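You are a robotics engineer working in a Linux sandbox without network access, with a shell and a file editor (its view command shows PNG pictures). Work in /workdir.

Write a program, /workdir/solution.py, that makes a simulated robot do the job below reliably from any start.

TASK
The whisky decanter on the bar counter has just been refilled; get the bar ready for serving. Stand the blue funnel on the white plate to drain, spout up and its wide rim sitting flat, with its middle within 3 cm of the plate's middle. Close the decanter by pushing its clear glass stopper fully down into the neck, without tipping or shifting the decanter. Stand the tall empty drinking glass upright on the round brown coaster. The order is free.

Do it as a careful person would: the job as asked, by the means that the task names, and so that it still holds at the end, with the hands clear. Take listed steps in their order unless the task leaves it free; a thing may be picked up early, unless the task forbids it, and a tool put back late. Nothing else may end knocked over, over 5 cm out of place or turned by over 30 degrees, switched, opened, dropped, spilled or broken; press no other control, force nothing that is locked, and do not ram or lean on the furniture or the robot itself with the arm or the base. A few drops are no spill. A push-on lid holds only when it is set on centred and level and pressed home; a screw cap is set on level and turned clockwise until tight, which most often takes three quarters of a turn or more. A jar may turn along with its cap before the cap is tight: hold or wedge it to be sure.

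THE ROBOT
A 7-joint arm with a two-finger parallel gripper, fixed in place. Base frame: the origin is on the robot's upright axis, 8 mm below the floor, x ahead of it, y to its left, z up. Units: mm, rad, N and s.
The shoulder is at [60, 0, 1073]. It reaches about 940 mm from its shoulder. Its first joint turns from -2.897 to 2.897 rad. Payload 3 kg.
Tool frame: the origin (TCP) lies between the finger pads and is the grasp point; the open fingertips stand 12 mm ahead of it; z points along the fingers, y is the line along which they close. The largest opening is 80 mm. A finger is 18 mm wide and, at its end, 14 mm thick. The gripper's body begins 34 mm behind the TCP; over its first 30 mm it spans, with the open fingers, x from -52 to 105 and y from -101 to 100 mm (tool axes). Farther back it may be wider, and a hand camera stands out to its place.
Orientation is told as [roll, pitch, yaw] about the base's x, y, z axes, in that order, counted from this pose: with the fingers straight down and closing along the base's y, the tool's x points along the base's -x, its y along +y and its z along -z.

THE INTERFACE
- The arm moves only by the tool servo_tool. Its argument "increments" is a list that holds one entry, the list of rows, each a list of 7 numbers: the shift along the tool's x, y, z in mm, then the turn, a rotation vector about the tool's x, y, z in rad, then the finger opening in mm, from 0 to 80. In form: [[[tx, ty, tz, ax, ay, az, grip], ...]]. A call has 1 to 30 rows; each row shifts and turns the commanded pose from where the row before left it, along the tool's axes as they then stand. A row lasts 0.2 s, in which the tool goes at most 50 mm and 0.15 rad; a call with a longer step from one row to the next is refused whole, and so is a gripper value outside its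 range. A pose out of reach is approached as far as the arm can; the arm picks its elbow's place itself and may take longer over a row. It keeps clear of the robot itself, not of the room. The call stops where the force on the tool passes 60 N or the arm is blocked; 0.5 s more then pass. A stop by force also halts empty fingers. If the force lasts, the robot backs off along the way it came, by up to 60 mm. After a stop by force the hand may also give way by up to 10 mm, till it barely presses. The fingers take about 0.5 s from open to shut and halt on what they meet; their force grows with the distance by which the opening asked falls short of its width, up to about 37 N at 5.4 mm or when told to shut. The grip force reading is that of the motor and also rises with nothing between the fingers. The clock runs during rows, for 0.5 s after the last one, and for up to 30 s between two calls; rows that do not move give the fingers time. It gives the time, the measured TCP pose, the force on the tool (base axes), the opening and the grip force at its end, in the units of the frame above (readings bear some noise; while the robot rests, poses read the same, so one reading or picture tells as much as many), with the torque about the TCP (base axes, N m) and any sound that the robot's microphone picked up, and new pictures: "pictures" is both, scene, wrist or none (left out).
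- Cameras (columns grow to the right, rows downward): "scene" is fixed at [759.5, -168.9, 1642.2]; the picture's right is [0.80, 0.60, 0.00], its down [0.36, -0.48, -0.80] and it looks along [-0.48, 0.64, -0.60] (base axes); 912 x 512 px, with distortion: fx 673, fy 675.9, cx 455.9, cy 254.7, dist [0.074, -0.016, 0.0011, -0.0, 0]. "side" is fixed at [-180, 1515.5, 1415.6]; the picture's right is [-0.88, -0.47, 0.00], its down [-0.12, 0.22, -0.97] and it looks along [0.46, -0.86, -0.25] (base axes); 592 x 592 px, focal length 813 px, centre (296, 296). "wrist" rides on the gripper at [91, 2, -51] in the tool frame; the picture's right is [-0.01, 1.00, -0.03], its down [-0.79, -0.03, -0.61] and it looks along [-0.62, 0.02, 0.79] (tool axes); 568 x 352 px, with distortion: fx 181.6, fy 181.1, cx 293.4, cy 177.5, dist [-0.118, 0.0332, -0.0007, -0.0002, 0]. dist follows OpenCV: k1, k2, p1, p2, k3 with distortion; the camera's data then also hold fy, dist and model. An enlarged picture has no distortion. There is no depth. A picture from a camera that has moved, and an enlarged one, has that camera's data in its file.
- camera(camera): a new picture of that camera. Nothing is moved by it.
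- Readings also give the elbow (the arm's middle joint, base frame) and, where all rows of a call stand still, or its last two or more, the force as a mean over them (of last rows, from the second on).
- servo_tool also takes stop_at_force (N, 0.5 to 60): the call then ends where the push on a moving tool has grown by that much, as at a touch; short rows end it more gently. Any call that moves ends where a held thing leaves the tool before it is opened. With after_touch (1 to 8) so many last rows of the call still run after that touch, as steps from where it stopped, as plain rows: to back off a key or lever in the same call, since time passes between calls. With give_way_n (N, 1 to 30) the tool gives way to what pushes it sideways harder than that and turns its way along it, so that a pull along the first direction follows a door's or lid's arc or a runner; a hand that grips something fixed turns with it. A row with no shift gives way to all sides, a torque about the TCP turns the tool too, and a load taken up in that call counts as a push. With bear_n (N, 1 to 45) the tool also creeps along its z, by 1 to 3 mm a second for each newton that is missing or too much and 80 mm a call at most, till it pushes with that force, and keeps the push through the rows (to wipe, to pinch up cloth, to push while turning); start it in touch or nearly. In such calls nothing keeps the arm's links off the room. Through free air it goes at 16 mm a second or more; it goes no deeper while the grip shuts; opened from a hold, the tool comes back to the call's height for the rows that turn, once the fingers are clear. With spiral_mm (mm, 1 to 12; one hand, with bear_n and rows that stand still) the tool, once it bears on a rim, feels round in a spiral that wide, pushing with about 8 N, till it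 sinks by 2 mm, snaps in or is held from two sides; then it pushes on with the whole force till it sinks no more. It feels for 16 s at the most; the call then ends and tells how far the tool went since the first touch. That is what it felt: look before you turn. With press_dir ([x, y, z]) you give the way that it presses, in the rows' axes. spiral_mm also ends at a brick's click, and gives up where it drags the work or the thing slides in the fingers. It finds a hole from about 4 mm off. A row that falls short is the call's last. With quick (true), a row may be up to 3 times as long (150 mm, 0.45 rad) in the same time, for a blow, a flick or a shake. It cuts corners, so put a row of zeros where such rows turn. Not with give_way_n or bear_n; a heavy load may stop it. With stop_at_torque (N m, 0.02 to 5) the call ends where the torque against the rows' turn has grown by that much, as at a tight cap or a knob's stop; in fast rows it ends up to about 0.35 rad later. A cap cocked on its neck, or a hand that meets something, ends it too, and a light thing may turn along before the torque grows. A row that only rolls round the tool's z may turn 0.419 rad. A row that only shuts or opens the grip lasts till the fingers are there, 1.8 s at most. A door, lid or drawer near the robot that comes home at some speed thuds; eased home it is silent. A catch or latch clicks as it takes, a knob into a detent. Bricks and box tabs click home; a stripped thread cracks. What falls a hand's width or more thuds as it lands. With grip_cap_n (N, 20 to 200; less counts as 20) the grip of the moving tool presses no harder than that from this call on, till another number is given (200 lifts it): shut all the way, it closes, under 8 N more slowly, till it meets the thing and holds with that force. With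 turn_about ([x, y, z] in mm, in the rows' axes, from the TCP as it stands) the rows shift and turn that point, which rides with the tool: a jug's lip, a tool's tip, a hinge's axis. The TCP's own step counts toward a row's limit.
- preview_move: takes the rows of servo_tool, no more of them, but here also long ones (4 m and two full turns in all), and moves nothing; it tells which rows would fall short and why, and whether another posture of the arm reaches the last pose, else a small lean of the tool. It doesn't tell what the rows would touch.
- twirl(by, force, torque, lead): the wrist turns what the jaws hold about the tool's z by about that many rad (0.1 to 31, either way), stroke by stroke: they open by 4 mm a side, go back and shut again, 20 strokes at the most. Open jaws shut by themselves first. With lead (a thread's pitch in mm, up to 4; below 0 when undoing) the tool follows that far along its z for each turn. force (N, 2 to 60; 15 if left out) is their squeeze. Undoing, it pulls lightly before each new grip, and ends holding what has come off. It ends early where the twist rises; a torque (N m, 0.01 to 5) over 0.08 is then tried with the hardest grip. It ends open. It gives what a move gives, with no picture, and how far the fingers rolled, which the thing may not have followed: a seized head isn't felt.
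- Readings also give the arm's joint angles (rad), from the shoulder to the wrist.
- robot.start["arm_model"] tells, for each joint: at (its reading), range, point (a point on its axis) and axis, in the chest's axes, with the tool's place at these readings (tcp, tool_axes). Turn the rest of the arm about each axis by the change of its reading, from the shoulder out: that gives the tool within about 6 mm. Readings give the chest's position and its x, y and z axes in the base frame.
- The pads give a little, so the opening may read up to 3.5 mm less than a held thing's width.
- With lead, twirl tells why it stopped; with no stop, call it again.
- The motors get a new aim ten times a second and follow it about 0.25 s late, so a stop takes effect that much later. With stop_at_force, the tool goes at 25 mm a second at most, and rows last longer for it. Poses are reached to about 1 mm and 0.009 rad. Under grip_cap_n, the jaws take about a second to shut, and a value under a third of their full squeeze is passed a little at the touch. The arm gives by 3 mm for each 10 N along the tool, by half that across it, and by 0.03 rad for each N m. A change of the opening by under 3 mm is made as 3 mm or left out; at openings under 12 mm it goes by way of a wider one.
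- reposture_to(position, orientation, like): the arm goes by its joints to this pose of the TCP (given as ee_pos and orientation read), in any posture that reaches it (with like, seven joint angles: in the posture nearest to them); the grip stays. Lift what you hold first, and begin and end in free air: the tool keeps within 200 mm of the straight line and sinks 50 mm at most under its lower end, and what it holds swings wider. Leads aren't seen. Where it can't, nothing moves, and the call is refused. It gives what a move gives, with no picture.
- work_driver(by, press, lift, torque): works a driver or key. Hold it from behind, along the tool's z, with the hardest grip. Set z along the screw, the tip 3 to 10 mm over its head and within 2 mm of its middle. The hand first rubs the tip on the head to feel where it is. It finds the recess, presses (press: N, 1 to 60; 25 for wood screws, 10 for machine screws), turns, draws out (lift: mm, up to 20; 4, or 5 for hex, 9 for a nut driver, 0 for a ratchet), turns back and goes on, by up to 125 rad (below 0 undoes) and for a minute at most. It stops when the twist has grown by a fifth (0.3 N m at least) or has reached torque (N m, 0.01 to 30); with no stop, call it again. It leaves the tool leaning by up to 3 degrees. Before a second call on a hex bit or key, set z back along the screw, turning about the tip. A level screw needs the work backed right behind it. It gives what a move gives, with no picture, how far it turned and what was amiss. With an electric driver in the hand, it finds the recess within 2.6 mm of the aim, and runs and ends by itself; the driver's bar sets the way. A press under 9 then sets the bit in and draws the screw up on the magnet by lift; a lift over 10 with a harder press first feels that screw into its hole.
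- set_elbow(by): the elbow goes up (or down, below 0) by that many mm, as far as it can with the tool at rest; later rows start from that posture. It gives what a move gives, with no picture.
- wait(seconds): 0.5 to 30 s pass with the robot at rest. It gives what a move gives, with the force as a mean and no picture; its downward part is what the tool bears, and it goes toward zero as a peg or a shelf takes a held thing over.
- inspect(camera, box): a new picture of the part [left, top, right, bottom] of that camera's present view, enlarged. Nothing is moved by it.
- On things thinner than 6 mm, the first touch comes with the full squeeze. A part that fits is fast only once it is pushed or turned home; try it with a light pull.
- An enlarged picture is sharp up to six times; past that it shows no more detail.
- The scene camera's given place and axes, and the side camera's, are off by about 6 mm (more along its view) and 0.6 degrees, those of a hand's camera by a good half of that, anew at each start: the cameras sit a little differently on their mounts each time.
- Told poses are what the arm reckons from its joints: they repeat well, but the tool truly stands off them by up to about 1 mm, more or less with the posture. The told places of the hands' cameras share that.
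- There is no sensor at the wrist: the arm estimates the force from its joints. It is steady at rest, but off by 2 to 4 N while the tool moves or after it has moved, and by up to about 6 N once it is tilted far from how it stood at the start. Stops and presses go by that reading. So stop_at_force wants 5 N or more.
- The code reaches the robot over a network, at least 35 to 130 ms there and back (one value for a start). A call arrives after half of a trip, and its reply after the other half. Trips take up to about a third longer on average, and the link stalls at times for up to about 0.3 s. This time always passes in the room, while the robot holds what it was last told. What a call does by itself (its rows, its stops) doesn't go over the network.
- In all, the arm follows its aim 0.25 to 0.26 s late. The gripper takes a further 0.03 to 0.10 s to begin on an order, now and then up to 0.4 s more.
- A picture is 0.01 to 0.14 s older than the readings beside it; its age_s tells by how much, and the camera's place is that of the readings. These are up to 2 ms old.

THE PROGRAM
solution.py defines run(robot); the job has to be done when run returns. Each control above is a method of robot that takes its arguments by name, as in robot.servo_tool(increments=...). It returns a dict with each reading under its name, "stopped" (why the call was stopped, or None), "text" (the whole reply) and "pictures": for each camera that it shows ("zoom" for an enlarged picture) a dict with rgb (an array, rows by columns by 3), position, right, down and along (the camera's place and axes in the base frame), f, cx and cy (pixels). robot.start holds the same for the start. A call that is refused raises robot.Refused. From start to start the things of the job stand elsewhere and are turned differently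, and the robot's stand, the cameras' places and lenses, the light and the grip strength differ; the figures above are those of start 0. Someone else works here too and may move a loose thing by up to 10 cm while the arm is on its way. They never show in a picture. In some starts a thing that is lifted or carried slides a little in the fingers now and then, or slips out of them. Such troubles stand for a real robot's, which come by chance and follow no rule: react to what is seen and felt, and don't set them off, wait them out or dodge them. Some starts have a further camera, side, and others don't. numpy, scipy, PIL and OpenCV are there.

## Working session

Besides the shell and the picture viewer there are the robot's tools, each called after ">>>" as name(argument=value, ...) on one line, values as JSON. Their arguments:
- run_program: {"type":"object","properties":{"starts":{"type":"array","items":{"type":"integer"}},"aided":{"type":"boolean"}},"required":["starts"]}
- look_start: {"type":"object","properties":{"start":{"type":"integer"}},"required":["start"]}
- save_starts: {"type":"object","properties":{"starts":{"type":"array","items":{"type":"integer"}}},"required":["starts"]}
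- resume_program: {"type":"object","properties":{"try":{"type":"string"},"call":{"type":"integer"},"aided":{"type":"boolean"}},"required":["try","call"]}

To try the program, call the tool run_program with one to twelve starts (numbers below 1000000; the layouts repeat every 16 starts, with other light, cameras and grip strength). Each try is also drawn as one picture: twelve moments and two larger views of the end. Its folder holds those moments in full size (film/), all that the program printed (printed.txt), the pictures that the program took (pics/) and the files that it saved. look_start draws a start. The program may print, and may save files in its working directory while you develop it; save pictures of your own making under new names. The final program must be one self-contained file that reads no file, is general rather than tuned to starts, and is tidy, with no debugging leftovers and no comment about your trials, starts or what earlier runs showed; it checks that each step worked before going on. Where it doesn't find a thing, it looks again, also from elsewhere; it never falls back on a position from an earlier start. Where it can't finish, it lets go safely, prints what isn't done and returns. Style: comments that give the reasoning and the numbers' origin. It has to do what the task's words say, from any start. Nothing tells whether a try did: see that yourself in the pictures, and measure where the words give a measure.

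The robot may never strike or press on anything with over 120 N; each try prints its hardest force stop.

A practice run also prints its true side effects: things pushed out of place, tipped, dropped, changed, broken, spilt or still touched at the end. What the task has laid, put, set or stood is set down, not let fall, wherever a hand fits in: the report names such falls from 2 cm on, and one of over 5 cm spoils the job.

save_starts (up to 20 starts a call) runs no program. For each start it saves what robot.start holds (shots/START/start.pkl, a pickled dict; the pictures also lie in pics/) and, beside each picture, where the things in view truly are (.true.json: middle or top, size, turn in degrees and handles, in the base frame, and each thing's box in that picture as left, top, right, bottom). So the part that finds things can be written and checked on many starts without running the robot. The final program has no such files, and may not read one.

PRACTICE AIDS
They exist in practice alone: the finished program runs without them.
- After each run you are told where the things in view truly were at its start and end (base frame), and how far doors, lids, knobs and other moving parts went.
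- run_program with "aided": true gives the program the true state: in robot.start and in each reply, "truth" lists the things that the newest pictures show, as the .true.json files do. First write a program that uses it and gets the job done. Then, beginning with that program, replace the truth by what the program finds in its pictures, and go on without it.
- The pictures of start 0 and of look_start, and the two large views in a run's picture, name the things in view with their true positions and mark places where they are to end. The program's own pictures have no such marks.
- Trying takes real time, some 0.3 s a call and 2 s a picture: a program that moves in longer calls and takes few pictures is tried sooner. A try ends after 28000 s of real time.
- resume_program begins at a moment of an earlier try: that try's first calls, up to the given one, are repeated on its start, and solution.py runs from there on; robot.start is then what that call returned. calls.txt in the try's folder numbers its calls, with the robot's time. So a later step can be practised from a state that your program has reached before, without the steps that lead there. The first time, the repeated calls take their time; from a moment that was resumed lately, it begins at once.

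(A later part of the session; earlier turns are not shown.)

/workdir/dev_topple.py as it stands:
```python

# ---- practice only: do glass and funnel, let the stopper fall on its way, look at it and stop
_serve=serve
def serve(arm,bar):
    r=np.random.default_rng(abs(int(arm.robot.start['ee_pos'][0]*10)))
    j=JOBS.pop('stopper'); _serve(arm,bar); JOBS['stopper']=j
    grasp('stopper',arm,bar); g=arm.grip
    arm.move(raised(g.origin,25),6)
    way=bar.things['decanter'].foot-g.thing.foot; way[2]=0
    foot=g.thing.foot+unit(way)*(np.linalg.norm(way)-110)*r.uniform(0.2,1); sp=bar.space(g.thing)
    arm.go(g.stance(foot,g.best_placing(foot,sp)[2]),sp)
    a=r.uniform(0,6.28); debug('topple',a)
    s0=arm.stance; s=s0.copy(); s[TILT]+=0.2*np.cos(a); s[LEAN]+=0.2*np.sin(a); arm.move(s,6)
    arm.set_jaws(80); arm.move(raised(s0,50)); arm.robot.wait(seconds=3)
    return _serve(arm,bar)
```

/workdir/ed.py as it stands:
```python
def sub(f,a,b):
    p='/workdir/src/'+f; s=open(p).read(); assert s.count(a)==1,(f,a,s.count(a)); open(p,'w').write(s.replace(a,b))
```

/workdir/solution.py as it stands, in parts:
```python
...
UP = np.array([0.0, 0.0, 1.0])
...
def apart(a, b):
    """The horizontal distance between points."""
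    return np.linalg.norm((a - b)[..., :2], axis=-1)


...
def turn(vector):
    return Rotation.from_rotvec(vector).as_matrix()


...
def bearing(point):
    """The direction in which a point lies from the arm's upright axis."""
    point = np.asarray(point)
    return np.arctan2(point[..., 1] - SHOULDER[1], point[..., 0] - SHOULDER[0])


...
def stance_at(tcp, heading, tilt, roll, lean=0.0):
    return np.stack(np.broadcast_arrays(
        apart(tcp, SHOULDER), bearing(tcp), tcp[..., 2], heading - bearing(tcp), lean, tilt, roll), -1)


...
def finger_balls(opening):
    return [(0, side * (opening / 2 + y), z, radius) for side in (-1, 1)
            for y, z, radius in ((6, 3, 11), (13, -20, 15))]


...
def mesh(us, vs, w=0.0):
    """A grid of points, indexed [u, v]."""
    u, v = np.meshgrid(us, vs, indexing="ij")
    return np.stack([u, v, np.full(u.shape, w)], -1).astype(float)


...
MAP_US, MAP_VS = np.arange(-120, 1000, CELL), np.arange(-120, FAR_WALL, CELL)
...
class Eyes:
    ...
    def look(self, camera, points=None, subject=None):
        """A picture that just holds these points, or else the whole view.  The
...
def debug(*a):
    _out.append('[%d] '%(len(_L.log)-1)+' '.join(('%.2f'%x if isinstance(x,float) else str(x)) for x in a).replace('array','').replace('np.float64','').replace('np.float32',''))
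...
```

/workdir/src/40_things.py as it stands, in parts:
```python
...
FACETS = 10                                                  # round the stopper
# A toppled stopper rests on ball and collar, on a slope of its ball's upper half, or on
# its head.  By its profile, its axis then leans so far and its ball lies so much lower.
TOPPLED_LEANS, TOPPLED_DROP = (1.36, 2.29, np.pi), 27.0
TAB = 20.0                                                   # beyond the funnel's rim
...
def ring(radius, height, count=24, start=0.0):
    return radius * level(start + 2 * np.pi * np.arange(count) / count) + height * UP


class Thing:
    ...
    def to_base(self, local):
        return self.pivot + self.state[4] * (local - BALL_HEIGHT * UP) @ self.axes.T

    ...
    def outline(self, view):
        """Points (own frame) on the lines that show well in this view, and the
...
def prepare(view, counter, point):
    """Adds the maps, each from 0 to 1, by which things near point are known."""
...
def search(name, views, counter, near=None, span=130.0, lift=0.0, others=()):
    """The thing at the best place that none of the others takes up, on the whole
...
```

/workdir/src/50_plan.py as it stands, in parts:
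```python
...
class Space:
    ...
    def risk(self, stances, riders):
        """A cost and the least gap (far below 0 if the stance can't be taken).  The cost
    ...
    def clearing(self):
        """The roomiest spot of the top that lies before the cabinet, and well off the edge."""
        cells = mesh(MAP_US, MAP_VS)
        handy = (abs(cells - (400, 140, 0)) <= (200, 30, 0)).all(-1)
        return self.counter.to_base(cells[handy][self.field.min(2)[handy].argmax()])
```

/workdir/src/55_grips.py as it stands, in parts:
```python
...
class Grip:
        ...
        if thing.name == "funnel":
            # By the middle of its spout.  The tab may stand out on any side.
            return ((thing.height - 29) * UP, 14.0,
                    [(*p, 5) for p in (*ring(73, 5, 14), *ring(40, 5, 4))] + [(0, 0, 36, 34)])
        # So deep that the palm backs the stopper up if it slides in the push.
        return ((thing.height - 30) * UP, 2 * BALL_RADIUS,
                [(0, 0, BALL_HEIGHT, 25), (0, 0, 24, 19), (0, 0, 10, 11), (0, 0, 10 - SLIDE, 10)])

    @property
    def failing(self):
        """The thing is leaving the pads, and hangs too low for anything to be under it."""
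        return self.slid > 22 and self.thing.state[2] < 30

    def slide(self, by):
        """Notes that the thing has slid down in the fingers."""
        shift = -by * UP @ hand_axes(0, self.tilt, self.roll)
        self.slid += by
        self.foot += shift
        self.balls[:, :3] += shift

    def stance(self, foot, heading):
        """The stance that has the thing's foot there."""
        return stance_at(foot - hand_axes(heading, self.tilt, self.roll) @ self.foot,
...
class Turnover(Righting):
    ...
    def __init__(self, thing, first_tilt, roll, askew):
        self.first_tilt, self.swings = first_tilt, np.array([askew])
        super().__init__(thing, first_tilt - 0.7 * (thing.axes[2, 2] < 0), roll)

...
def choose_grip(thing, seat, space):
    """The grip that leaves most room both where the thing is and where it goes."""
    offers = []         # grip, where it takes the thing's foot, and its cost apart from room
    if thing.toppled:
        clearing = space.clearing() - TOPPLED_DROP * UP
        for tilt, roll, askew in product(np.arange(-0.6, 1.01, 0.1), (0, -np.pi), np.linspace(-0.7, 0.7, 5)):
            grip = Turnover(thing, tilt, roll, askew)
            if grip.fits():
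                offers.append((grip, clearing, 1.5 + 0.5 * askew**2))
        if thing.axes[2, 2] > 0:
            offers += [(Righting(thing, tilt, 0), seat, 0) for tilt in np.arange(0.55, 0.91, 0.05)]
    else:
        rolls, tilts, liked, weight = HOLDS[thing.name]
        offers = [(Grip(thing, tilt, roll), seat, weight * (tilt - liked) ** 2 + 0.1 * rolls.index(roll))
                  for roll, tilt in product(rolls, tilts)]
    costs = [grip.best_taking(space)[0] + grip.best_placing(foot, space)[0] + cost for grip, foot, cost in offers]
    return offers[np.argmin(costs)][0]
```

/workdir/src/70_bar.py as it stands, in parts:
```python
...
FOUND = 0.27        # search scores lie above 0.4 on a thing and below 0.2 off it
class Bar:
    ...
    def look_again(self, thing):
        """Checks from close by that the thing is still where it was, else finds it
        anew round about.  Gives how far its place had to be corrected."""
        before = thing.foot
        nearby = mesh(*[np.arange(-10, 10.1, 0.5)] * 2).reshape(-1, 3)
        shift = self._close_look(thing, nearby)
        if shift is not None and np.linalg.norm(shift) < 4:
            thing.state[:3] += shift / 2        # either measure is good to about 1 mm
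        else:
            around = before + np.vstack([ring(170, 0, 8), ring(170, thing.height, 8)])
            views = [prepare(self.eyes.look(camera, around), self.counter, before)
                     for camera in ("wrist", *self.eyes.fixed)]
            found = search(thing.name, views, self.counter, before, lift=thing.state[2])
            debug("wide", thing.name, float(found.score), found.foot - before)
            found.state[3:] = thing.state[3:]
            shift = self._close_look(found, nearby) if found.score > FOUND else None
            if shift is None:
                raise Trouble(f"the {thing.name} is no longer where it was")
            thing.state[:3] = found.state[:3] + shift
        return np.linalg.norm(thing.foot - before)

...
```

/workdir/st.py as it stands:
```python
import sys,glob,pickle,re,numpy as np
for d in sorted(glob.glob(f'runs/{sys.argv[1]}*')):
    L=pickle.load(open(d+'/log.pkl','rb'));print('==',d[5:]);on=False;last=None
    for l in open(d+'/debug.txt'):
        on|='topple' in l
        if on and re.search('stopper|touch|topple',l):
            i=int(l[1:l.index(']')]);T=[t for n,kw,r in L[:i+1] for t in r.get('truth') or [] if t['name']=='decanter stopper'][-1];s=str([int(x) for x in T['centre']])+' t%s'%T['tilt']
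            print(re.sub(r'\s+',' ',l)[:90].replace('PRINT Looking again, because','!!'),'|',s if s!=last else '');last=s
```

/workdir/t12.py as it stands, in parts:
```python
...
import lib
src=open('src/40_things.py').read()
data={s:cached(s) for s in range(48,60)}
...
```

```bash
cd /workdir && python3 st.py 021_start68; cat runs/021_start68/debug.txt | sed -n '/topple/,$p' | cut -c1-150 | head -90
```

```text
== 021_start68
[97] topple 5.30  | [508, 414, 973] t0
[123] stopper [439. 30. -27.] 0.21 0.09 0.58  | [321, 332, 933] t78
[143] head stopper 0.75 0 28.25 1.62 Righting -1.60  | 
[146] close stopper 0.55 [0.5 0.5 0. ]  | 
[151] !! the stopper slipped out of the fingers.  | [299, 348, 943] t125
[174] stopper [416. 28. -27.] 0.24 0.10 0.47  | [296, 349, 943] t131
[195] head stopper -0.60 0 30.49 -1.58 Turnover 0.00  | 
[198] close stopper 0.49 [-0.5 0. 0. ]  | 
[208] touch [-0.2 -0.7 -0.1] 46.80  | [385, 477, 935] t91
[234] stopper [399. 174. -27.] 0.21 0.08 0.69  | [388, 482, 933] t78
[255] head stopper 0.75 0 28.28 3.14 Righting -1.60  | 
[258] close stopper 0.54 [ 0.5 -1. 0. ]  | 
[263] head stopper 0.75 0 29.13 0.08  | [388, 483, 971] t78
[276] close stopper 0.36 [ 0.6 -0.8 -5.5]  | [462, 254, 1177] t4
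[280] close stopper 0.33 [ 0.3 -0.4 2.5]  | [461, 254, 1156] t5
[280] touch [-0.1 -0.4 19.5] 47.10  | 
[285] close stopper 0.34 [0. 0. 3.]  | [464, 257, 1156] t4
[285] touch [ 2.2 2.2 19.9] 47.10  | 
[290] close stopper 0.33 [ 1.2 -1.6 2.5]  | [458, 253, 1156] t4
[290] touch [-3.6 -1.8 19.4] 47.10  | 
[295] close stopper 0.32 [ 0.3 -0.4 -2. ]  | [460, 257, 1156] t3
[295] touch [-1.7 2.5 25.4] 46.80  | 
[300] close stopper 0.31 [ 1.2 -1.6 -3. ]  | [463, 252, 1156] t3
[300] touch [ 1.5 -2.7 25.6] 46.80  | 
[301] !! the stopper did not enter the neck.  | [463, 252, 1171] t3
[336] stopper [396. 182. -27.] 0.22 0.11 0.69  | [393, 489, 933] t78
[357] head stopper 0.75 0 28.26 3.15 Righting -1.60  | 
[360] close stopper 0.55 [ 0.5 -1. 0. ]  | 
[365] head stopper 0.75 0 29.14 0.08  | [392, 490, 972] t78
[378] close stopper 0.45 [-0.3 0.4 -0. ]  | [459, 252, 1180] t1
[382] close stopper 0.45 [-0.6 0.8 3. ]  | [457, 252, 1156] t1
[382] touch [-0.7 -0.1 22.1] 47.10  | 
[387] close stopper 0.43 [-0.6 0.8 3. ]  | [461, 255, 1156] t1
[387] touch [ 2.6 2.4 22.2] 47.10  | 
[392] close stopper 0.37 [ 1.2 -1.6 -0. ]  | [454, 249, 1144] t1
[392] touch [-4.5 -2.8 9.9] 47.10  | 
[397] close stopper 0.43 [-0.6 0.8 2.5]  | [456, 255, 1156] t1
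[397] touch [-2. 2.7 22. ] 47.10  | 
[402] close stopper 0.43 [-0.6 0.8 3.5]  | [460, 249, 1156] t1
[402] touch [ 1.7 -3.6 22. ] 47.10  | 
[403] !! the stopper did not enter the neck.  | [461, 249, 1171] t1
[437] stopper [396. 186. -27.] 0.21 0.11 0.69  | [395, 493, 933] t78
[457] head stopper 0.75 0 28.28 3.16 Righting -1.60  | 
[460] close stopper 0.56 [ 0.5 -1. 0. ]  | 
[466] head stopper 0.75 0 29.43 0.00  | [394, 493, 971] t78
[477] head stopper 0.75 0 29.38 0.00  | [455, 251, 1171] t5
[481] close stopper 0.37 [-1.1 1.7 -9. ]  | [464, 256, 1171] t5
[485] close stopper 0.30 [-1.1 1.7 -2. ]  | [464, 255, 1156] t5
[485] touch [-0. 0.2 22.6] 46.80  | 
[490] close stopper 0.30 [-1.1 1.7 -2. ]  | [466, 257, 1156] t5
[490] touch [ 2. 1.7 22.5] 46.80  | 
[495] close stopper 0.29 [-1.1 1.7 -5.5]  | [460, 253, 1156] t3
[495] touch [-3.3 -2. 27.4] 46.50  | 
[500] close stopper 0.30 [-0.8 1.3 -4.5]  | [462, 258, 1156] t3
[500] touch [-2.4 2.4 27.8] 46.50  | 
[505] close stopper 0.28 [ 1.1 -1.7 -9. ]  | [465, 251, 1156] t3
[505] touch [ 0.9 -3.8 27.6] 46.50  | 
[506] !! the stopper did not enter the neck.  | [465, 252, 1171] t3
[540] stopper [393. 199. -27.] 0.21 0.10 0.68  | [402, 504, 933] t78
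[561] head stopper 0.75 0 28.34 3.16 Righting -1.60  | 
[564] close stopper 0.56 [ 0. -0.5 0. ]  | 
[569] head stopper 0.75 0 29.20 0.08  | [401, 506, 971] t78
[582] close stopper 0.39 [ 0.3 -0.4 -0.5]  | [461, 254, 1179] t2
[586] close stopper 0.39 [ 0.3 -0.4 -1. ]  | [461, 254, 1156] t2
[586] touch [ 0.3 -0.7 23.2] 47.10  | 
[591] close stopper 0.38 [ 0.3 -0.4 -1. ]  | [464, 257, 1156] t2
[591] touch [ 3. 2.2 23.4] 47.10  | 
[596] close stopper 0.40 [ 0.3 -0.4 -0.5]  | [458, 252, 1156] t2
[596] touch [-3.2 -2.4 22.9] 47.10  | 
[601] close stopper 0.40 [ 0.6 -0.8 -1. ]  | [459, 257, 1156] t2
[601] touch [-2.1 2.6 23.1] 47.10  | 
[606] close stopper 0.39 [ 0.3 -0.4 -0.5]  | [463, 252, 1156] t2
[606] touch [ 2.3 -2.5 23.4] 47.10  | 
[607] !! the stopper did not enter the neck.  | [463, 252, 1170] t2
[641] stopper [393. 194. -27.] 0.22 0.11 0.71  | [398, 501, 935] t90
[681] stopper [393. 194. -27.] 0.24 0.11 0.74  | 
[723] stopper [393. 194. -27.] 0.23 0.08 0.76  | 
[745] PRINT Not found: stopper  | 
[745] PRINT Not done: the stopper is not in its place at the decanter.  | 
[97] topple 5.30
[123] coaster [ 65. 419.   0.] 0.91
[123] plate [119. 161.   0.] 0.60
[123] funnel [110. 162.   5.] 0.86 1.13
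[123] glass [ 63. 424.   7.] 0.30 0.85
[123] decanter [603.  60.   0.] 0.89
[123] stopper [439.  30. -27.] 0.21 0.09 0.58
[123] [0.7 0.7 0.8 0.7 0.8 0.7 0.6]
[123] ERR dz 0.8 co 2.2 pl 1.1 fu 1.3 gl 2.2 de 1.0 st 13.8
[143] lay [-0.7 -1.2] 125.03
[143] head stopper 0.75 0 28.25 1.62 Righting -1.60
[146] close stopper 0.55 [0.5 0.5 0. ]
[150] gap 47.10 [ 0.5  1.5 -0.7]
[151]   ! stopped in row 11: the held thing left the tool; t | heard: None
[151] PRINT Looking again, because the stopper slipped out of the fingers.
[174] coaster [ 65. 421.   0.] 0.90
[174] plate [119. 161.   0.] 0.61
[174] funnel [110. 162.   5.] 0.86 1.12
[174] glass [ 63. 424.   7.] 0.31 0.85
[174] decanter [603.  60.   0.] 0.87
[174] stopper [416.  28. -27.] 0.24 0.10 0.47
[174] [0.7 0.7 0.8 0.7 0.8 0.6 0.3]
[174] ERR dz 0.8 co 2.1 pl 1.0 fu 1.3 gl 2.2 de 0.9 st 6.6
[195] lay [-1.1 -2. ] 114.07
[195] head stopper -0.60 0 30.49 -1.58 Turnover 0.00
[198] close stopper 0.49 [-0.5  0.   0. ]
[202] gap 46.80 [1.5 1.3 0.5]
[207]   ! stopped in row 21: the force on the tool changed b | heard: None
[208]   ! stopped in row 4: the force on the tool changed by | heard: None
[208] touch [-0.2 -0.7 -0.1] 46.80
[234] coaster [ 65. 421.   0.] 0.91
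[234] plate [119. 161.   0.] 0.60
[234] funnel [110. 162.   5.] 0.87 1.13
[234] glass [ 63. 426.   7.] 0.29 0.83
[234] decanter [603.  60.   0.] 0.88
[234] stopper [399. 174. -27.] 0.21 0.08 0.69
[234] [0.7 0.7 0.8 0.7 0.8 0.6 0.6]
[234] ERR dz 0.8 co 2.5 pl 1.3 fu 1.4 gl 2.2 de 1.0 st 14.3
[255] lay [ 1.2 -0.7] 143.88
[255] head stopper 0.75 0 28.28 3.14 Righting -1.60
[258] close stopper 0.54 [ 0.5 -1.   0. ]
[262] gap 47.10 [ 1.1  1.2 -1.4]
[263] head stopper 0.75 0 29.13 0.08
[270] close decanter 0.52 [8.  5.5 0. ]
[273] wide decanter 0.87 [-1. -0.  0.]
[274] close decanter 0.51 [9.5 5.  0. ]
[276] close stopper 0.36 [ 0.6 -0.8 -5.5]
[278]   ! stopped in row 9: the force on the tool changed by | heard: None
[279]   ! stopped in row 4: the force on the tool changed by | heard: None
[280] close stopper 0.33 [ 0.3 -0.4  2.5]
[280] touch [-0.1 -0.4 19.5] 47.10
[283]   ! stopped in row 9: the force on the tool changed by | heard: None
[284]   ! stopped in row 4: the force on the tool changed by | heard: None
[285] close stopper 0.34 [0. 0. 3.]
[285] touch [ 2.2  2.2 19.9] 47.10
[288]   ! stopped in row 9: the force on the tool changed by | heard: None
[289]   ! stopped in row 4: the force on the tool changed by | heard: None
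[290] close stopper 0.33 [ 1.2 -1.6  2.5]
[290] touch [-3.6 -1.8 19.4] 47.10
[293]   ! stopped in row 6: the force on the tool changed by | heard: None
[294]   ! stopped in row 4: the force on the tool changed by | heard: None
[295] close stopper 0.32 [ 0.3 -0.4 -2. ]
[295] touch [-1.7  2.5 25.4] 46.80
[298]   ! stopped in row 6: the force on the tool changed by | heard: None
[299]   ! stopped in row 4: the force on the tool changed by | heard: None
[300] close stopper 0.31 [ 1.2 -1.6 -3. ]
[300] touch [ 1.5 -2.7 25.6] 46.80
[301] PRINT Looking again, because the stopper did not enter the neck.
[309]   ! stopped in row 19: the force on the tool changed b | heard: None
[310]   ! stopped in row 4: the force on the tool changed by | heard: None
[336] coaster [ 65. 419.   0.] 0.91
[336] plate [118. 162.   0.] 0.60
[336] funnel [110. 162.   5.] 0.86 1.13
[336] glass [ 63. 424.   7.] 0.30 0.86
[336] decanter [603.  60.   0.] 0.88
[336] stopper [396. 182. -27.] 0.22 0.11 0.69
[336] [0.7 0.7 0.8 0.7 0.8 0.6 0.4]
[336] ERR dz 0.8 co 2.4 pl 1.1 fu 1.3 gl 2.2 de 1.2 st 14.3
[357] lay [ 1.2 -0.7] 154.26
[357] head stopper 0.75 0 28.26 3.15 Righting -1.60
[360] close stopper 0.55 [ 0.5 -1.   0. ]
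[364] gap 47.10 [ 1.7 -0.2 -0.3]
[365] head stopper 0.75 0 29.14 0.08
[372] close decanter 0.50 [8.5 4.5 0. ]
[375] wide decanter 0.88 [ 0. -0.  0.]
[376] close decanter 0.52 [8.5 4.5 0. ]
[378] close stopper 0.45 [-0.3  0.4 -0. ]
[380]   ! stopped in row 7: the force on the tool changed by | heard: None
[381]   ! stopped in row 4: the force on the tool changed by | heard: None
[382] close stopper 0.45 [-0.6  0.8  3. ]
```

```bash
cd /workdir && cat t24.py; python3 t24.py 021_start68 270 274 372 && grep -h "close decanter" runs/021*/debug.txt runs/020*/debug.txt | cut -c1-60 | head -60
```

```text
from lib import *
d=sys.argv[1];L=load_run('runs/'+d);V,err=views_of(L);ims=[]
for c in map(int,sys.argv[2:]):
    for v in V:
        if v.call==c: im=v.rgb[...,::-1].copy();cv2.putText(im,str(c),(5,40),0,1.4,(0,255,255),3);ims.append(im)
cv2.imwrite('v/a.png',tile(ims,3,400,300))
[216] close decanter 0.42 [7.5 4.  0. ]
[220] close decanter 0.38 [10.  -3.5  0. ]
[270] close decanter 0.52 [8.  5.5 0. ]
[274] close decanter 0.51 [9.5 5.  0. ]
[372] close decanter 0.50 [8.5 4.5 0. ]
[376] close decanter 0.52 [8.5 4.5 0. ]
[473] close decanter 0.52 [8.5 4.  0. ]
[477] close decanter 0.53 [10.   3.5  0. ]
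[479] close decanter 0.52 [-1. -1.  0.]
[576] close decanter 0.53 [8.5 5.5 0. ]
[580] close decanter 0.53 [9.5 4.  0. ]
[155] close decanter 0.43 [-0.5 -0.5  0. ]
[158] close decanter 0.48 [-0.5 -1.   0. ]
[200] close decanter 0.39 [-1.  -0.5  0. ]
[219] close decanter 0.49 [0.5 1.5 0. ]
[221] close decanter 0.47 [-0.5 -0.5  0. ]
```

View /workdir/v/a.png

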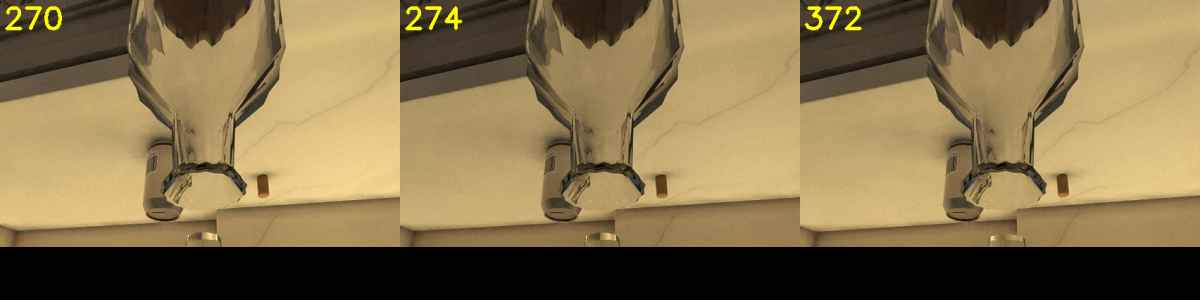

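```bash
cd /workdir && grep -h -B1 -A1 "wide" runs/01[0-9]*/debug.txt | cut -c1-80 | head -80; grep -l "wide" runs/01[0-9]*/debug.txt; grep -h "close decanter" runs/01[6-9]*/debug.txt | awk '{print $4,$5,$6,$7}' | sort | head -50 | tr '\n' ';'
```

```text
[38] close coaster 0.39 [-0.6  0.9  0. ]
[41] wide coaster 0.82 [ 5.3 -0.1  0. ]
[42] close coaster 0.41 [-0.2  0.8  0. ]
--
[68] close stopper 0.38 [ 1.  -4.1  0. ]
[71] wide stopper 0.56 [-1. -2.  0.]
[72] close stopper 0.41 [-1.4 -4.5  0. ]
--
[120] close stopper 0.42 [ 1.  -4.1  0. ]
[123] wide stopper 0.61 [-4.3  1.7  0. ]
[124] close stopper 0.45 [ 0.9 -4.1  0. ]
--
[174] close stopper 0.59 [-4.7 -1.   0. ]
[177] wide stopper 0.64 [-2.  0.  0.]
[178] close stopper 0.59 [-4.7 -1.   0. ]
--
[53] close funnel 0.14 [ 1. -9.  0.]
[56] wide funnel 0.65 [-44.3  83.7   0. ]
[57] close funnel 0.79 [-1.5  2.   0. ]
--
[47] close funnel 0.14 [-10.   -9.5   0. ]
[50] wide funnel 0.88 [ 19.4 -63.1   0. ]
[51] close funnel 0.87 [-4.5 -5.   0. ]
--
[44] close funnel 0.14 [-10.  -5.   0.]
[47] wide funnel 0.76 [58.7 82.3  0. ]
[48] close funnel 0.83 [ 4. -4.  0.]
--
[201] close funnel 0.50 [ 8.5 -6.5  0. ]
[204] wide funnel 0.72 [ 3.2 -8.7  0. ]
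[205] close funnel 0.55 [5.5 0.  0. ]
--
[47] close funnel 0.08 [  9.5 -10.    0. ]
[50] wide funnel 0.65 [75.5 -3.8  0. ]
[51] close funnel 0.79 [-7.5  3.   0. ]
--
[49] close funnel 0.07 [8.5 9.5 0. ]
[52] wide funnel 0.90 [-47.6  32.6   0. ]
[53] close funnel 0.83 [-3.   4.5  0. ]
--
[94] close stopper 0.26 [1.  1.5 0. ]
[97] wide stopper 0.63 [0. 3. 0.]
[98] close stopper 0.46 [ 0.  -1.5  0. ]
--
[125] close stopper 0.24 [1.5 0.5 0. ]
[128] wide stopper 0.55 [0. 0. 0.]
[129] close stopper 0.49 [0.  0.5 0. ]
--
[157] close stopper 0.26 [-1.  1.  0.]
[160] wide stopper 0.61 [0. 1. 0.]
[161] close stopper 0.45 [ 0.  -0.5  0. ]
--
[109] close stopper 0.27 [-1.5 -2.5  0. ]
[112] wide stopper 0.50 [-1.9 -5.1  0. ]
[113] close stopper 0.58 [1.  0.5 0. ]
--
[136] close stopper 0.43 [ 8.5 -3.   0. ]
[139] wide stopper 0.40 [-4.9 -3.1  0. ]
[140] close stopper 0.36 [8.  0.5 0. ]
--
[85] close stopper 0.37 [1.5 8.5 0. ]
[88] wide stopper 0.41 [-2.  0.  0.]
[89] close stopper 0.25 [6.  9.5 0. ]
--
[149] close stopper 0.23 [-5.5  3.   0. ]
[152] wide stopper 0.52 [ 1. -1.  0.]
[153] close stopper 0.36 [-7.5  4.5  0. ]
--
[76] close decanter 0.37 [-4.5  9.5  0. ]
[79] wide decanter 0.64 [130.7 -50.7   0. ]
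[80] close decanter 0.00 [-10. -10.   0.]
--
[131] close decanter 0.49 [-4.   8.5  0. ]
[134] wide decanter 0.62 [130.7 -50.7   0. ]
[135] close decanter 0.00 [-10. -10.   0.]
--
[187] close decanter 0.41 [-4.5  9.5  0. ]
[190] wide decanter 0.64 [129.7 -49.7   0. ]
[191] close decanter 0.00 [-10. -10.   0.]
--
runs/010_start54/debug.txt
runs/010_start61/debug.txt
runs/011_start62/debug.txt
runs/011_start63/debug.txt
runs/012_start67/debug.txt
runs/012_start78/debug.txt
runs/013_start85/debug.txt
runs/013_start90/debug.txt
runs/014_start76/debug.txt
runs/014_start83/debug.txt
runs/015_start82/debug.txt
runs/015_start83/debug.txt
runs/015_start87/debug.txt
runs/016_start101/debug.txt
runs/016_start108/debug.txt
runs/017_start48/debug.txt
runs/017_start52/debug.txt
runs/018_start76/debug.txt
runs/018_start83/debug.txt
runs/019_start115/debug.txt
0.12 [-0.5 0. 0.;0.13 [-1.5 3. 0.;0.40 [ 0. -0.5;0.41 [-1. -1. 0.];0.45 [-0.5 0. 0.;0.49 [-0.5 0. 0.;0.50 [-0.5 -0.5 0.;0.51 [0.5 0. 0.;0.51 [0.5 0.5 0.;0.54 [0. 0. 0.];0.57 [0.5 0.5 0.;0.58 [ 0. -0.5;0.59 [-0.5 -0.5 0.;0.59 [0. 0. 0.];0.60 [-0.5 0. 0.;0.61 [-0.5 -0.5 0.;0.61 [0. 0. 0.];0.61 [0. 0.5 0.;0.62 [0. 0. 0.];0.64 [-0.5 0. 0.;0.64 [0. 0. 0.];0.65 [0.5 0.5 0.;0.66 [0. 0. 0.];0.67 [0. 0.5 0.;0.68 [-0.5 0. 0.;0.69 [1. 0. 0.];0.73 [ 0. -0.5;
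```

```bash
cd /workdir && for d in $(grep -l "wide" runs/01[4-9]*/debug.txt runs/02*/debug.txt); do echo $d; grep -B1 -A2 "wide" $d | cut -c1-90 | grep -v '^--' | head -12; done
```

```text
runs/014_start76/debug.txt
[94] close stopper 0.26 [1.  1.5 0. ]
[97] wide stopper 0.63 [0. 3. 0.]
[98] close stopper 0.46 [ 0.  -1.5  0. ]
[100]   ! stopped in row 15: the force on the tool changed b | heard: None
[125] close stopper 0.24 [1.5 0.5 0. ]
[128] wide stopper 0.55 [0. 0. 0.]
[129] close stopper 0.49 [0.  0.5 0. ]
[131]   ! stopped in row 14: the force on the tool changed b | heard: None
[157] close stopper 0.26 [-1.  1.  0.]
[160] wide stopper 0.61 [0. 1. 0.]
[161] close stopper 0.45 [ 0.  -0.5  0. ]
[163]   ! stopped in row 15: the force on the tool changed b | heard: None
runs/014_start83/debug.txt
[109] close stopper 0.27 [-1.5 -2.5  0. ]
[112] wide stopper 0.50 [-1.9 -5.1  0. ]
[113] close stopper 0.58 [1.  0.5 0. ]
[117] gap 48.50 [-1.1  1.8  3.8]
[136] close stopper 0.43 [ 8.5 -3.   0. ]
[139] wide stopper 0.40 [-4.9 -3.1  0. ]
[140] close stopper 0.36 [8.  0.5 0. ]
[140] PRINT Looking again, because the stopper is no longer where it was.
runs/015_start82/debug.txt
[85] close stopper 0.37 [1.5 8.5 0. ]
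[88] wide stopper 0.41 [-2.  0.  0.]
[89] close stopper 0.25 [6.  9.5 0. ]
[89] PRINT Looking again, because the stopper is no longer where it was.
[149] close stopper 0.23 [-5.5  3.   0. ]
[152] wide stopper 0.52 [ 1. -1.  0.]
[153] close stopper 0.36 [-7.5  4.5  0. ]
[155]   ! stopped in row 7: the force on the tool changed by | heard: None
runs/015_start83/debug.txt
[76] close decanter 0.37 [-4.5  9.5  0. ]
[79] wide decanter 0.64 [130.7 -50.7   0. ]
[80] close decanter 0.00 [-10. -10.   0.]
[80] PRINT Looking again, because the decanter is no longer where it was.
[131] close decanter 0.49 [-4.   8.5  0. ]
[134] wide decanter 0.62 [130.7 -50.7   0. ]
[135] close decanter 0.00 [-10. -10.   0.]
[135] PRINT Looking again, because the decanter is no longer where it was.
[187] close decanter 0.41 [-4.5  9.5  0. ]
[190] wide decanter 0.64 [129.7 -49.7   0. ]
[191] close decanter 0.00 [-10. -10.   0.]
[191] PRINT Looking again, because the decanter is no longer where it was.
runs/015_start87/debug.txt
[64] close stopper 0.22 [0. 1. 0.]
[67] wide stopper 0.76 [-1. -2.  0.]
[68] close stopper 0.41 [1.  2.5 0. ]
[72] gap 48.50 [-1.5 -1.1 -1.7]
[79] close decanter 0.46 [-4.5  6.5  0. ]
[82] wide decanter 0.82 [-4.4  7.7  0. ]
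[83] close decanter 0.52 [ 0.5 -0.5  0. ]
[85] close stopper 0.25 [ 0.2 -0.5  1.5]
runs/016_start101/debug.txt
[78] close funnel 0.27 [ 2.5 -7.5  0. ]
[81] wide funnel 0.74 [-4.4  1.3  0. ]
[82] close funnel 0.32 [-9.5  5.5  0. ]
[82] PRINT Looking again, because the funnel is no longer where it was.
[135] close funnel 0.29 [ 2.5 -7.   0. ]
[138] wide funnel 0.75 [-4.4  2.9  0. ]
[139] close funnel 0.30 [-10.   2.   0.]
[139] PRINT Looking again, because the funnel is no longer where it was.
[166] close funnel 0.28 [-10.    2.5   0. ]
[169] wide funnel 0.75 [-4.4  2.9  0. ]
[170] close funnel 0.34 [-10.   1.   0.]
[170] head funnel 0.40 -3.14 42.73 -0.40 0.00 -0.00
runs/016_start108/debug.txt
[45] close funnel 0.10 [ -8. -10.   0.]
[48] wide funnel 0.87 [10.9 67.6  0. ]
[49] close funnel 0.82 [ 4.  -0.5  0. ]
[49] head funnel 0.50 -3.14 72.08 0.00 0.00 -0.00
runs/017_start48/debug.txt
[46] close funnel 0.14 [-0.5 -9.5  0. ]
[49] wide funnel 0.71 [29.7 75.6  0. ]
[50] close funnel 0.87 [3.5 4.5 0. ]
[50] head funnel 0.50 -3.14 62.38 0.00 0.00 0.00 0.00
runs/017_start52/debug.txt
[252] close glass 0.12 [-4.5 -9.5  0. ]
[255] wide glass 0.46 [-28.6  55.9   0. ]
[256] close glass 0.08 [ 7.5 -7.5  0. ]
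[256] PRINT Looking again, because the glass is no longer where it was.
[304] close glass 0.12 [-4.5 -8.5  0. ]
[307] wide glass 0.47 [-28.6  56.9   0. ]
[308] close glass 0.06 [  3.5 -10.    0. ]
[308] PRINT Looking again, because the glass is no longer where it was.
[356] close glass 0.10 [9. 4. 0.]
[359] wide glass 0.51 [-27.5  49.8   0. ]
[360] close glass 0.07 [ 3.5 -4.   0. ]
[360] PRINT Looking again, because the glass is no longer where it was.
runs/018_start76/debug.txt
[62] close stopper 0.27 [ 1. -1.  0.]
[65] wide stopper 0.42 [ 1. -2.  0.]
[66] close stopper 0.26 [-0.5  0.5  0. ]
[66] PRINT Looking again, because the stopper is no longer where it was.
runs/018_start83/debug.txt
[77] close decanter 0.13 [-1.5  3.   0. ]
[80] wide decanter 0.63 [0. 2. 0.]
[81] close decanter 0.12 [-0.5  0.   0. ]
[81] PRINT Looking again, because the decanter is no longer where it was.
[121] close stopper 0.26 [-4.5  8.5  0. ]
[124] wide stopper 0.58 [-1. -1.  0.]
[125] close stopper 0.26 [-5.  9.  0.]
[125] PRINT Looking again, because the stopper is no longer where it was.
[154] close stopper 0.29 [-2.  7.  0.]
[157] wide stopper 0.59 [ 1. -2.  0.]
[158] close stopper 0.29 [-5.  9.  0.]
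[158] PRINT Looking again, because the stopper is no longer where it was.
runs/019_start115/debug.txt
[46] close funnel 0.12 [-9.5 -4.5  0. ]
[49] wide funnel 0.81 [57.7 58.3  0. ]
[50] close funnel 0.82 [-8.   3.5  0. ]
[50] head funnel 0.40 -3.14 53.67 0.00 0.00 0.00 0.00
runs/020_start64/debug.txt
[46] close funnel 0.15 [ -1.5 -10.    0. ]
[49] wide funnel 0.54 [ 95.7 -13.6   0. ]
[50] close funnel 0.85 [ 0.5 -3.   0. ]
[50] head funnel 0.40 -3.14 35.54 -1.28 0.00 0.00 0.00
runs/021_start67/debug.txt
[216] close decanter 0.42 [7.5 4.  0. ]
[219] wide decanter 0.71 [-12.2   3.7   0. ]
[220] close decanter 0.38 [10.  -3.5  0. ]
[222] close stopper 0.47 [-0.2  0.5 -1. ]
runs/021_start68/debug.txt
[48] close funnel 0.09 [9. 9. 0.]
[51] wide funnel 0.84 [-78.9 -58.7   0. ]
[52] close funnel 0.85 [ 3.5 -3.   0. ]
[52] head funnel 0.50 -3.14 92.32 0.00 Grip -1.60
[270] close decanter 0.52 [8.  5.5 0. ]
[273] wide decanter 0.87 [-1. -0.  0.]
[274] close decanter 0.51 [9.5 5.  0. ]
[276] close stopper 0.36 [ 0.6 -0.8 -5.5]
[372] close decanter 0.50 [8.5 4.5 0. ]
[375] wide decanter 0.88 [ 0. -0.  0.]
[376] close decanter 0.52 [8.5 4.5 0. ]
[378] close stopper 0.45 [-0.3  0.4 -0. ]
```

```bash
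cd /workdir && cp -r src src_021 && cat > /tmp/e.py <<'EOF'
from ed import sub
sub('70_bar.py','''        if shift is not None and np.linalg.norm(shift) < 4:
            thing.state[:3] += shift / 2        # either measure is good to about 1 mm
        else:
            around = before + np.vstack([ring(170, 0, 8), ring(170, thing.height, 8)])
            views = [prepare(self.eyes.look(camera, around), self.counter, before)
                     for camera in ("wrist", *self.eyes.fixed)]
            found = search(thing.name, views, self.counter, before, lift=thing.state[2])
            debug("wide", thing.name, float(found.score), found.foot - before)
            found.state[3:] = thing.state[3:]
''','''        if shift is not None and np.linalg.norm(shift) < 4:
            thing.state[:3] += shift / 2        # either measure is good to about 1 mm
            return np.linalg.norm(thing.foot - before)
        around = before + np.vstack([ring(170, 0, 8), ring(170, thing.height, 8)])
        views = [prepare(self.eyes.look(camera, around), self.counter, before)
                 for camera in ("wrist", *self.eyes.fixed)]
        found = search(thing.name, views, self.counter, before, lift=thing.state[2])
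        debug("wide", thing.name, float(found.score), found.foot - before)
        # If all cameras agree with the survey, that outweighs one faint outline.
        if found.score <= FOUND or apart(found.foot, before) > 3.5:
            found.state[3:] = thing.state[3:]
''')
sub('50_plan.py','''        """The roomiest spot of the top that lies before the cabinet, and well off the edge."""
        cells = mesh(MAP_US, MAP_VS)
        handy = (abs(cells - (400, 140, 0)) <= (200, 30, 0)).all(-1)
        return self.counter.to_base(cells[handy][self.field.min(2)[handy].argmax()])
''','''        """A bare spot of the top, well off its edge, where a low hand has room to lean back."""
        cells = mesh(MAP_US, MAP_VS)
        handy = (abs(cells - (360, 160, 0)) <= (240, 60, 0)).all(-1)
        spots = self.counter.to_base(cells[handy])
        cost = self.risk(stance_at(spots + 25 * UP, bearing(spots), 0.6, -np.pi), finger_balls(80))[0]
        return spots[np.argmin(cost + 5 * np.exp(-self.field.min(2)[handy] / 25))]
''')
sub('40_things.py','''# A toppled stopper rests on ball and collar, on a slope of its ball's upper half, or on
# its head.  By its profile, its axis then leans so far and its ball lies so much lower.
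TOPPLED_LEANS, TOPPLED_DROP = (1.36, 2.29, np.pi), 27.0''','''# A toppled stopper rests on ball and collar, on its ball's girdle or upper slope, or on
# its head.  By its profile, its axis then leans so far and its ball lies so much lower.
TOPPLED_LEANS, TOPPLED_DROP = (1.36, 1.55, 2.29, np.pi), 27.0''')
sub('40_things.py','''    @property
    def axes(self):
        return turn(self.lean) @''','''    @property
    def upended(self):
        return np.linalg.norm(self.lean) > 1.9

    @property
    def axes(self):
        return turn(self.lean) @''')
sub('55_grips.py','0.7 * (thing.axes[2, 2] < 0)','0.7 * thing.upended')
sub('55_grips.py','if thing.axes[2, 2] > 0:','if not thing.upended:')
EOF
python3 -c "exec(open('/tmp/e.py').read())" && sh build.sh && cat dev_topple.py >> solution.py; grep -n "lay" runs/021_start68/debug.txt
```

```text
1732 solution.py
49:[143] lay [-0.7 -1.2] 125.03
63:[195] lay [-1.1 -2. ] 114.07
78:[255] lay [ 1.2 -0.7] 143.88
118:[357] lay [ 1.2 -0.7] 154.26
158:[457] lay [ 1.2 -0.7] 166.50
200:[561] lay [ 1.2 -0.7] 161.83
240:[662] lay [2.3 0. ] 95.80
249:[701] lay [ 1.8 -1.5] 97.76
258:[745] lay [ 2.  -1.1] 112.95
```

>>> run_program(starts=[65,68,67,66,73,75], aided=true)

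```text
start 65: the program ran to its end; ended at 460 s after 261 calls; force stops 0; side effects: none; picture: runs/022_start65/film.png
truly, at the start (base frame, mm): funnel middle [386.0, 506.0, 968.0], turned 76.0 degrees; side plate middle [130.0, 543.0, 915.0], turned -27.0 degrees; crystal decanter middle [541.0, 448.0, 1009.0], turned 42.0 degrees; highball glass middle [272.0, 745.0, 978.0], turned 170.0 degrees; coaster middle [114.0, 755.0, 909.0], turned -28.0 degrees; bitters bottle middle [338.0, 641.0, 970.0], turned -10.0 degrees
truly, at the end (base frame, mm): funnel middle [130.0, 544.0, 974.0], turned 106.0 degrees; side plate middle [130.0, 543.0, 915.0], turned -27.0 degrees; crystal decanter middle [541.0, 449.0, 1009.0], turned 42.0 degrees; highball glass middle [114.0, 754.0, 985.0], turned 176.0 degrees; coaster middle [114.0, 755.0, 909.0], turned -28.0 degrees; decanter stopper middle [541.0, 449.0, 1128.0], turned -163.0 degrees
truly, parts that move: left bar cabinet drawer slides from 0 (shut) to 408 (open) mm: 52.2 at the start, 52.2 to 52.2 on the way, 52.2 at the end
The bar is ready.

start 68: the program ran to its end; ended at 398 s after 224 calls; force stops 0; side effects: none; picture: runs/022_start68/film.png
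truly, at the start (base frame, mm): funnel middle [342.0, 499.0, 973.0], turned -25.0 degrees; side plate middle [173.0, 657.0, 921.0], turned -24.0 degrees; crystal decanter middle [450.0, 246.0, 1014.0], turned -34.0 degrees; highball glass middle [447.0, 611.0, 983.0], turned -48.0 degrees; coaster middle [314.0, 882.0, 914.0], turned -92.0 degrees
truly, at the end (base frame, mm): funnel middle [171.0, 658.0, 979.0], turned 0.0 degrees; side plate middle [173.0, 657.0, 921.0], turned -24.0 degrees; crystal decanter middle [448.0, 247.0, 1014.0], turned -34.0 degrees; highball glass middle [312.0, 882.0, 990.0], turned -35.0 degrees; coaster middle [314.0, 882.0, 914.0], turned -92.0 degrees; decanter stopper middle [448.0, 247.0, 1134.0], turned 40.0 degrees; drink can middle [667.0, 333.0, 972.0], turned -141.0 degrees; whisky tumbler middle [609.0, 490.0, 1448.0], turned -35.0 degrees; whisky tumbler middle [526.0, 569.0, 1448.0], turned -40.0 degrees
truly, parts that move: left bar cabinet drawer slides from 0 (shut) to 408 (open) mm: 0 at the start, 0 to 0 on the way, 0 at the end
Looking again, because the funnel is no longer where it was.
The bar is ready.

start 67: the program ran to its end; ended at 482 s after 260 calls; force stops 0; side effects: none; picture: runs/022_start67/film.png
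truly, at the start (base frame, mm): funnel middle [410.0, 299.0, 976.0], turned -24.0 degrees; side plate middle [237.0, 559.0, 923.0], turned 32.0 degrees; crystal decanter middle [498.0, 171.0, 1017.0], turned -140.0 degrees; highball glass middle [487.0, 546.0, 986.0], turned 135.0 degrees; coaster middle [344.0, 742.0, 917.0], turned -161.0 degrees; whisky tumbler middle [674.0, 408.0, 1451.0], turned -43.0 degrees; whisky tumbler middle [602.0, 496.0, 1451.0], turned -48.0 degrees; kitchen roll middle [755.0, 130.0, 1028.0], turned -45.0 degrees; whisky tumbler middle [528.0, 588.0, 1451.0], turned -56.0 degrees; decanter stopper middle [576.0, 369.0, 951.0], turned -51.0 degrees
truly, at the end (base frame, mm): funnel middle [237.0, 560.0, 982.0], turned 39.0 degrees; side plate middle [237.0, 559.0, 923.0], turned 32.0 degrees; crystal decanter middle [500.0, 172.0, 1017.0], turned -140.0 degrees; highball glass middle [344.0, 742.0, 993.0], turned 152.0 degrees; coaster middle [344.0, 742.0, 917.0], turned -161.0 degrees; decanter stopper middle [500.0, 172.0, 1136.0], turned -64.0 degrees; kitchen roll middle [755.0, 130.0, 1028.0], turned -45.0 degrees; whisky tumbler middle [674.0, 408.0, 1451.0], turned -43.0 degrees; whisky tumbler middle [602.0, 496.0, 1451.0], turned -48.0 degrees
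truly, parts that move: left bar cabinet drawer slides from 0 (shut) to 408 (open) mm: 0 at the start, 0 to 0 on the way, 0 at the end
The bar is ready.

start 66: the program ran to its end; ended at 465 s after 245 calls; force stops 0; side effects: none; picture: runs/022_start66/film.png
truly, at the start (base frame, mm): funnel middle [333.0, 453.0, 974.0], turned 65.0 degrees; side plate middle [204.0, 611.0, 922.0], turned -49.0 degrees; crystal decanter middle [443.0, 275.0, 1015.0], turned 89.0 degrees; highball glass middle [468.0, 569.0, 984.0], turned -58.0 degrees; coaster middle [391.0, 689.0, 915.0], turned -94.0 degrees
truly, at the end (base frame, mm): funnel middle [205.0, 612.0, 980.0], turned 83.0 degrees; side plate middle [204.0, 611.0, 922.0], turned -49.0 degrees; crystal decanter middle [443.0, 275.0, 1015.0], turned 89.0 degrees; highball glass middle [392.0, 691.0, 991.0], turned -53.0 degrees; coaster middle [391.0, 689.0, 915.0], turned -94.0 degrees; decanter stopper middle [443.0, 275.0, 1135.0], turned 171.0 degrees; rooibos box middle [630.0, 331.0, 972.0], turned -163.0 degrees
truly, parts that move: left bar cabinet drawer slides from 0 (shut) to 408 (open) mm: 0 at the start, 0 to 0 on the way, 0 at the end; middle bar cabinet drawer slides from 0 (shut) to 334 (open) mm: 0 at the start, 0 to 0 on the way, 0 at the end
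The bar is ready.

start 73: the program ran to its end; ended at 744 s after 421 calls; force stops 0; side effects: decanter/cap tipped; picture: runs/022_start73/film.png
truly, at the start (base frame, mm): funnel middle [501.0, 88.0, 971.0], turned -162.0 degrees; side plate middle [457.0, 367.0, 919.0], turned 137.0 degrees; crystal decanter middle [635.0, -28.0, 1012.0], turned -170.0 degrees; highball glass middle [698.0, 228.0, 981.0], turned -176.0 degrees; coaster middle [657.0, 557.0, 912.0], turned 17.0 degrees
truly, at the end (base frame, mm): funnel middle [457.0, 368.0, 977.0], turned -130.0 degrees; side plate middle [457.0, 367.0, 919.0], turned 137.0 degrees; crystal decanter middle [635.0, -28.0, 1012.0], turned -170.0 degrees; highball glass middle [658.0, 559.0, 988.0], turned -148.0 degrees; coaster middle [657.0, 557.0, 912.0], turned 17.0 degrees
truly, parts that move: left bar cabinet drawer slides from 0 (shut) to 408 (open) mm: 0 at the start, 0 to 0 on the way, 0 at the end
Looking again, because there is no room for the hand at the stopper.
Looking again, because there is no room for the hand at the stopper.
Looking again, because there is no room for the hand at the stopper.
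Looking again, because there is no room for the hand at the stopper.
Looking again, because there is no room for the hand at the stopper.
Looking again, because there is no room for the hand at the stopper.
Not done: the stopper is not in its place at the decanter.

start 75: the program ran to its end; ended at 819 s after 470 calls; force stops 0; side effects: decanter/cap tipped; picture: runs/022_start75/film.png
truly, at the start (base frame, mm): funnel middle [313.0, 320.0, 978.0], turned -51.0 degrees; side plate middle [152.0, 461.0, 926.0], turned -39.0 degrees; crystal decanter middle [456.0, 143.0, 1019.0], turned -142.0 degrees; highball glass middle [419.0, 535.0, 988.0], turned -77.0 degrees; coaster middle [242.0, 726.0, 919.0], turned 83.0 degrees; whisky tumbler middle [525.0, 469.0, 1453.0], turned -35.0 degrees; whisky tumbler middle [433.0, 542.0, 1453.0], turned -44.0 degrees; decanter stopper middle [528.0, 339.0, 954.0], turned -39.0 degrees; whisky tumbler middle [344.0, 614.0, 1453.0], turned -29.0 degrees; shot glass middle [533.0, 602.0, 1438.0], turned -53.0 degrees; marmalade jar middle [562.0, 489.0, 972.0], turned 41.0 degrees; succulent middle [648.0, 309.0, 968.0], turned -158.0 degrees; wine cork middle [605.0, 419.0, 938.0], turned -39.0 degrees
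truly, at the end (base frame, mm): funnel middle [152.0, 461.0, 984.0], turned -21.0 degrees; side plate middle [152.0, 462.0, 926.0], turned -39.0 degrees; crystal decanter middle [456.0, 143.0, 1019.0], turned -142.0 degrees; highball glass middle [242.0, 724.0, 995.0], turned -57.0 degrees; coaster middle [242.0, 726.0, 919.0], turned 83.0 degrees
truly, parts that move: left glass cabinet right door turns from 0 (shut) to 92 (open) degrees: 0 at the start, 0 to 0 on the way, 0 at the end; left glass cabinet left door turns from 0 (shut) to 92 (open) degrees: 0 at the start, 0 to 0 on the way, 0 at the end; left bar cabinet drawer slides from 0 (shut) to 408 (open) mm: 0 at the start, 0 to 0 on the way, 0 at the end
Looking again, because there is no room for the hand at the stopper.
Looking again, because there is no room for the hand at the stopper.
Looking again, because there is no room for the hand at the stopper.
Looking again, because there is no room for the hand at the stopper.
Looking again, because there is no room for the hand at the stopper.
Looking again, because there is no room for the hand at the stopper.
Not done: the stopper is not in its place at the decanter.
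```

```bash
cd /workdir && grep -B3 -A3 "no longer" runs/022_start68/debug.txt | cut -c1-120; python3 st.py 022_start73 | head -8; python3 st.py 022_start75 | head -8; grep -h "lay" runs/022_start7[35]/debug.txt | head -20; grep "funnel \[" runs/022_start68/debug.txt
```

```text
[45] close funnel 0.09 [4.5 6.  0. ]
[48] wide funnel 0.67 [ 43.6 -42.5   0. ]
[49] close funnel 0.27 [ 10. -10.   0.]
[49] PRINT Looking again, because the funnel is no longer where it was.
[72] coaster [ 70. 422.   0.] 0.93
[72] plate [119. 165.   0.] 0.71
[72] funnel [427. 167.   0.] 0.68 0.00
== 022_start73
[97] topple 6.25  | [733, 36, 971] t0
[124] stopper [427. 251. -27.] 0.25 0.15 0.40  | [709, 128, 947] t180
[145] head stopper 0.30 -3.14 -999.00 2.60 Turnover -0.35  | 
[145] !! there is no room for the hand at the stopper.  | 
[170] stopper [427. 251. -27.] 0.25 0.15 0.41  | 
[192] head stopper 0.30 -3.14 -23.16 -4.56 Turnover 0.00  | 
[192] !! there is no room for the hand at the stopper.  | 
== 022_start75
[99] topple 3.60  | [516, 306, 978] t1
[129] stopper [511. 351. -27.] 0.22 0.17 0.27  | [573, 424, 948] t131
[154] head stopper -0.60 0 -30.11 -1.77 Turnover 0.70  | 
[154] !! there is no room for the hand at the stopper.  | 
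[182] stopper [511. 350. -27.] 0.22 0.18 0.28  | 
[206] head stopper -0.60 0 -30.21 -1.75 Turnover 0.70  | 
[206] !! there is no room for the hand at the stopper.  | 
[145] lay [0.  3.1] 141.22
[192] lay [3.  1.1] 139.64
[238] lay [3.  1.1] 145.40
[283] lay [0.  3.1] 152.47
[329] lay [3.1 0. ] 143.18
[375] lay [0.  3.1] 146.10
[421] lay [3.  1.1] 131.47
[154] lay [-2.3  0.4] 131.69
[206] lay [-2.3  0.4] 128.65
[258] lay [-2.3  0.4] 137.81
[311] lay [-2.3  0.4] 128.02
[362] lay [-2.3  0.4] 127.32
[416] lay [-2.3  0.4] 131.28
[469] lay [-2.3  0.4] 125.76
[25] funnel [342. 166.   0.] 0.77 0.00
[72] funnel [427. 167.   0.] 0.68 0.00
[110] funnel [110. 158.   5.] 0.85 1.09
[147] funnel [111. 159.   5.] 0.86 1.10
[224] funnel [111. 158.   5.] 0.85 1.08
```

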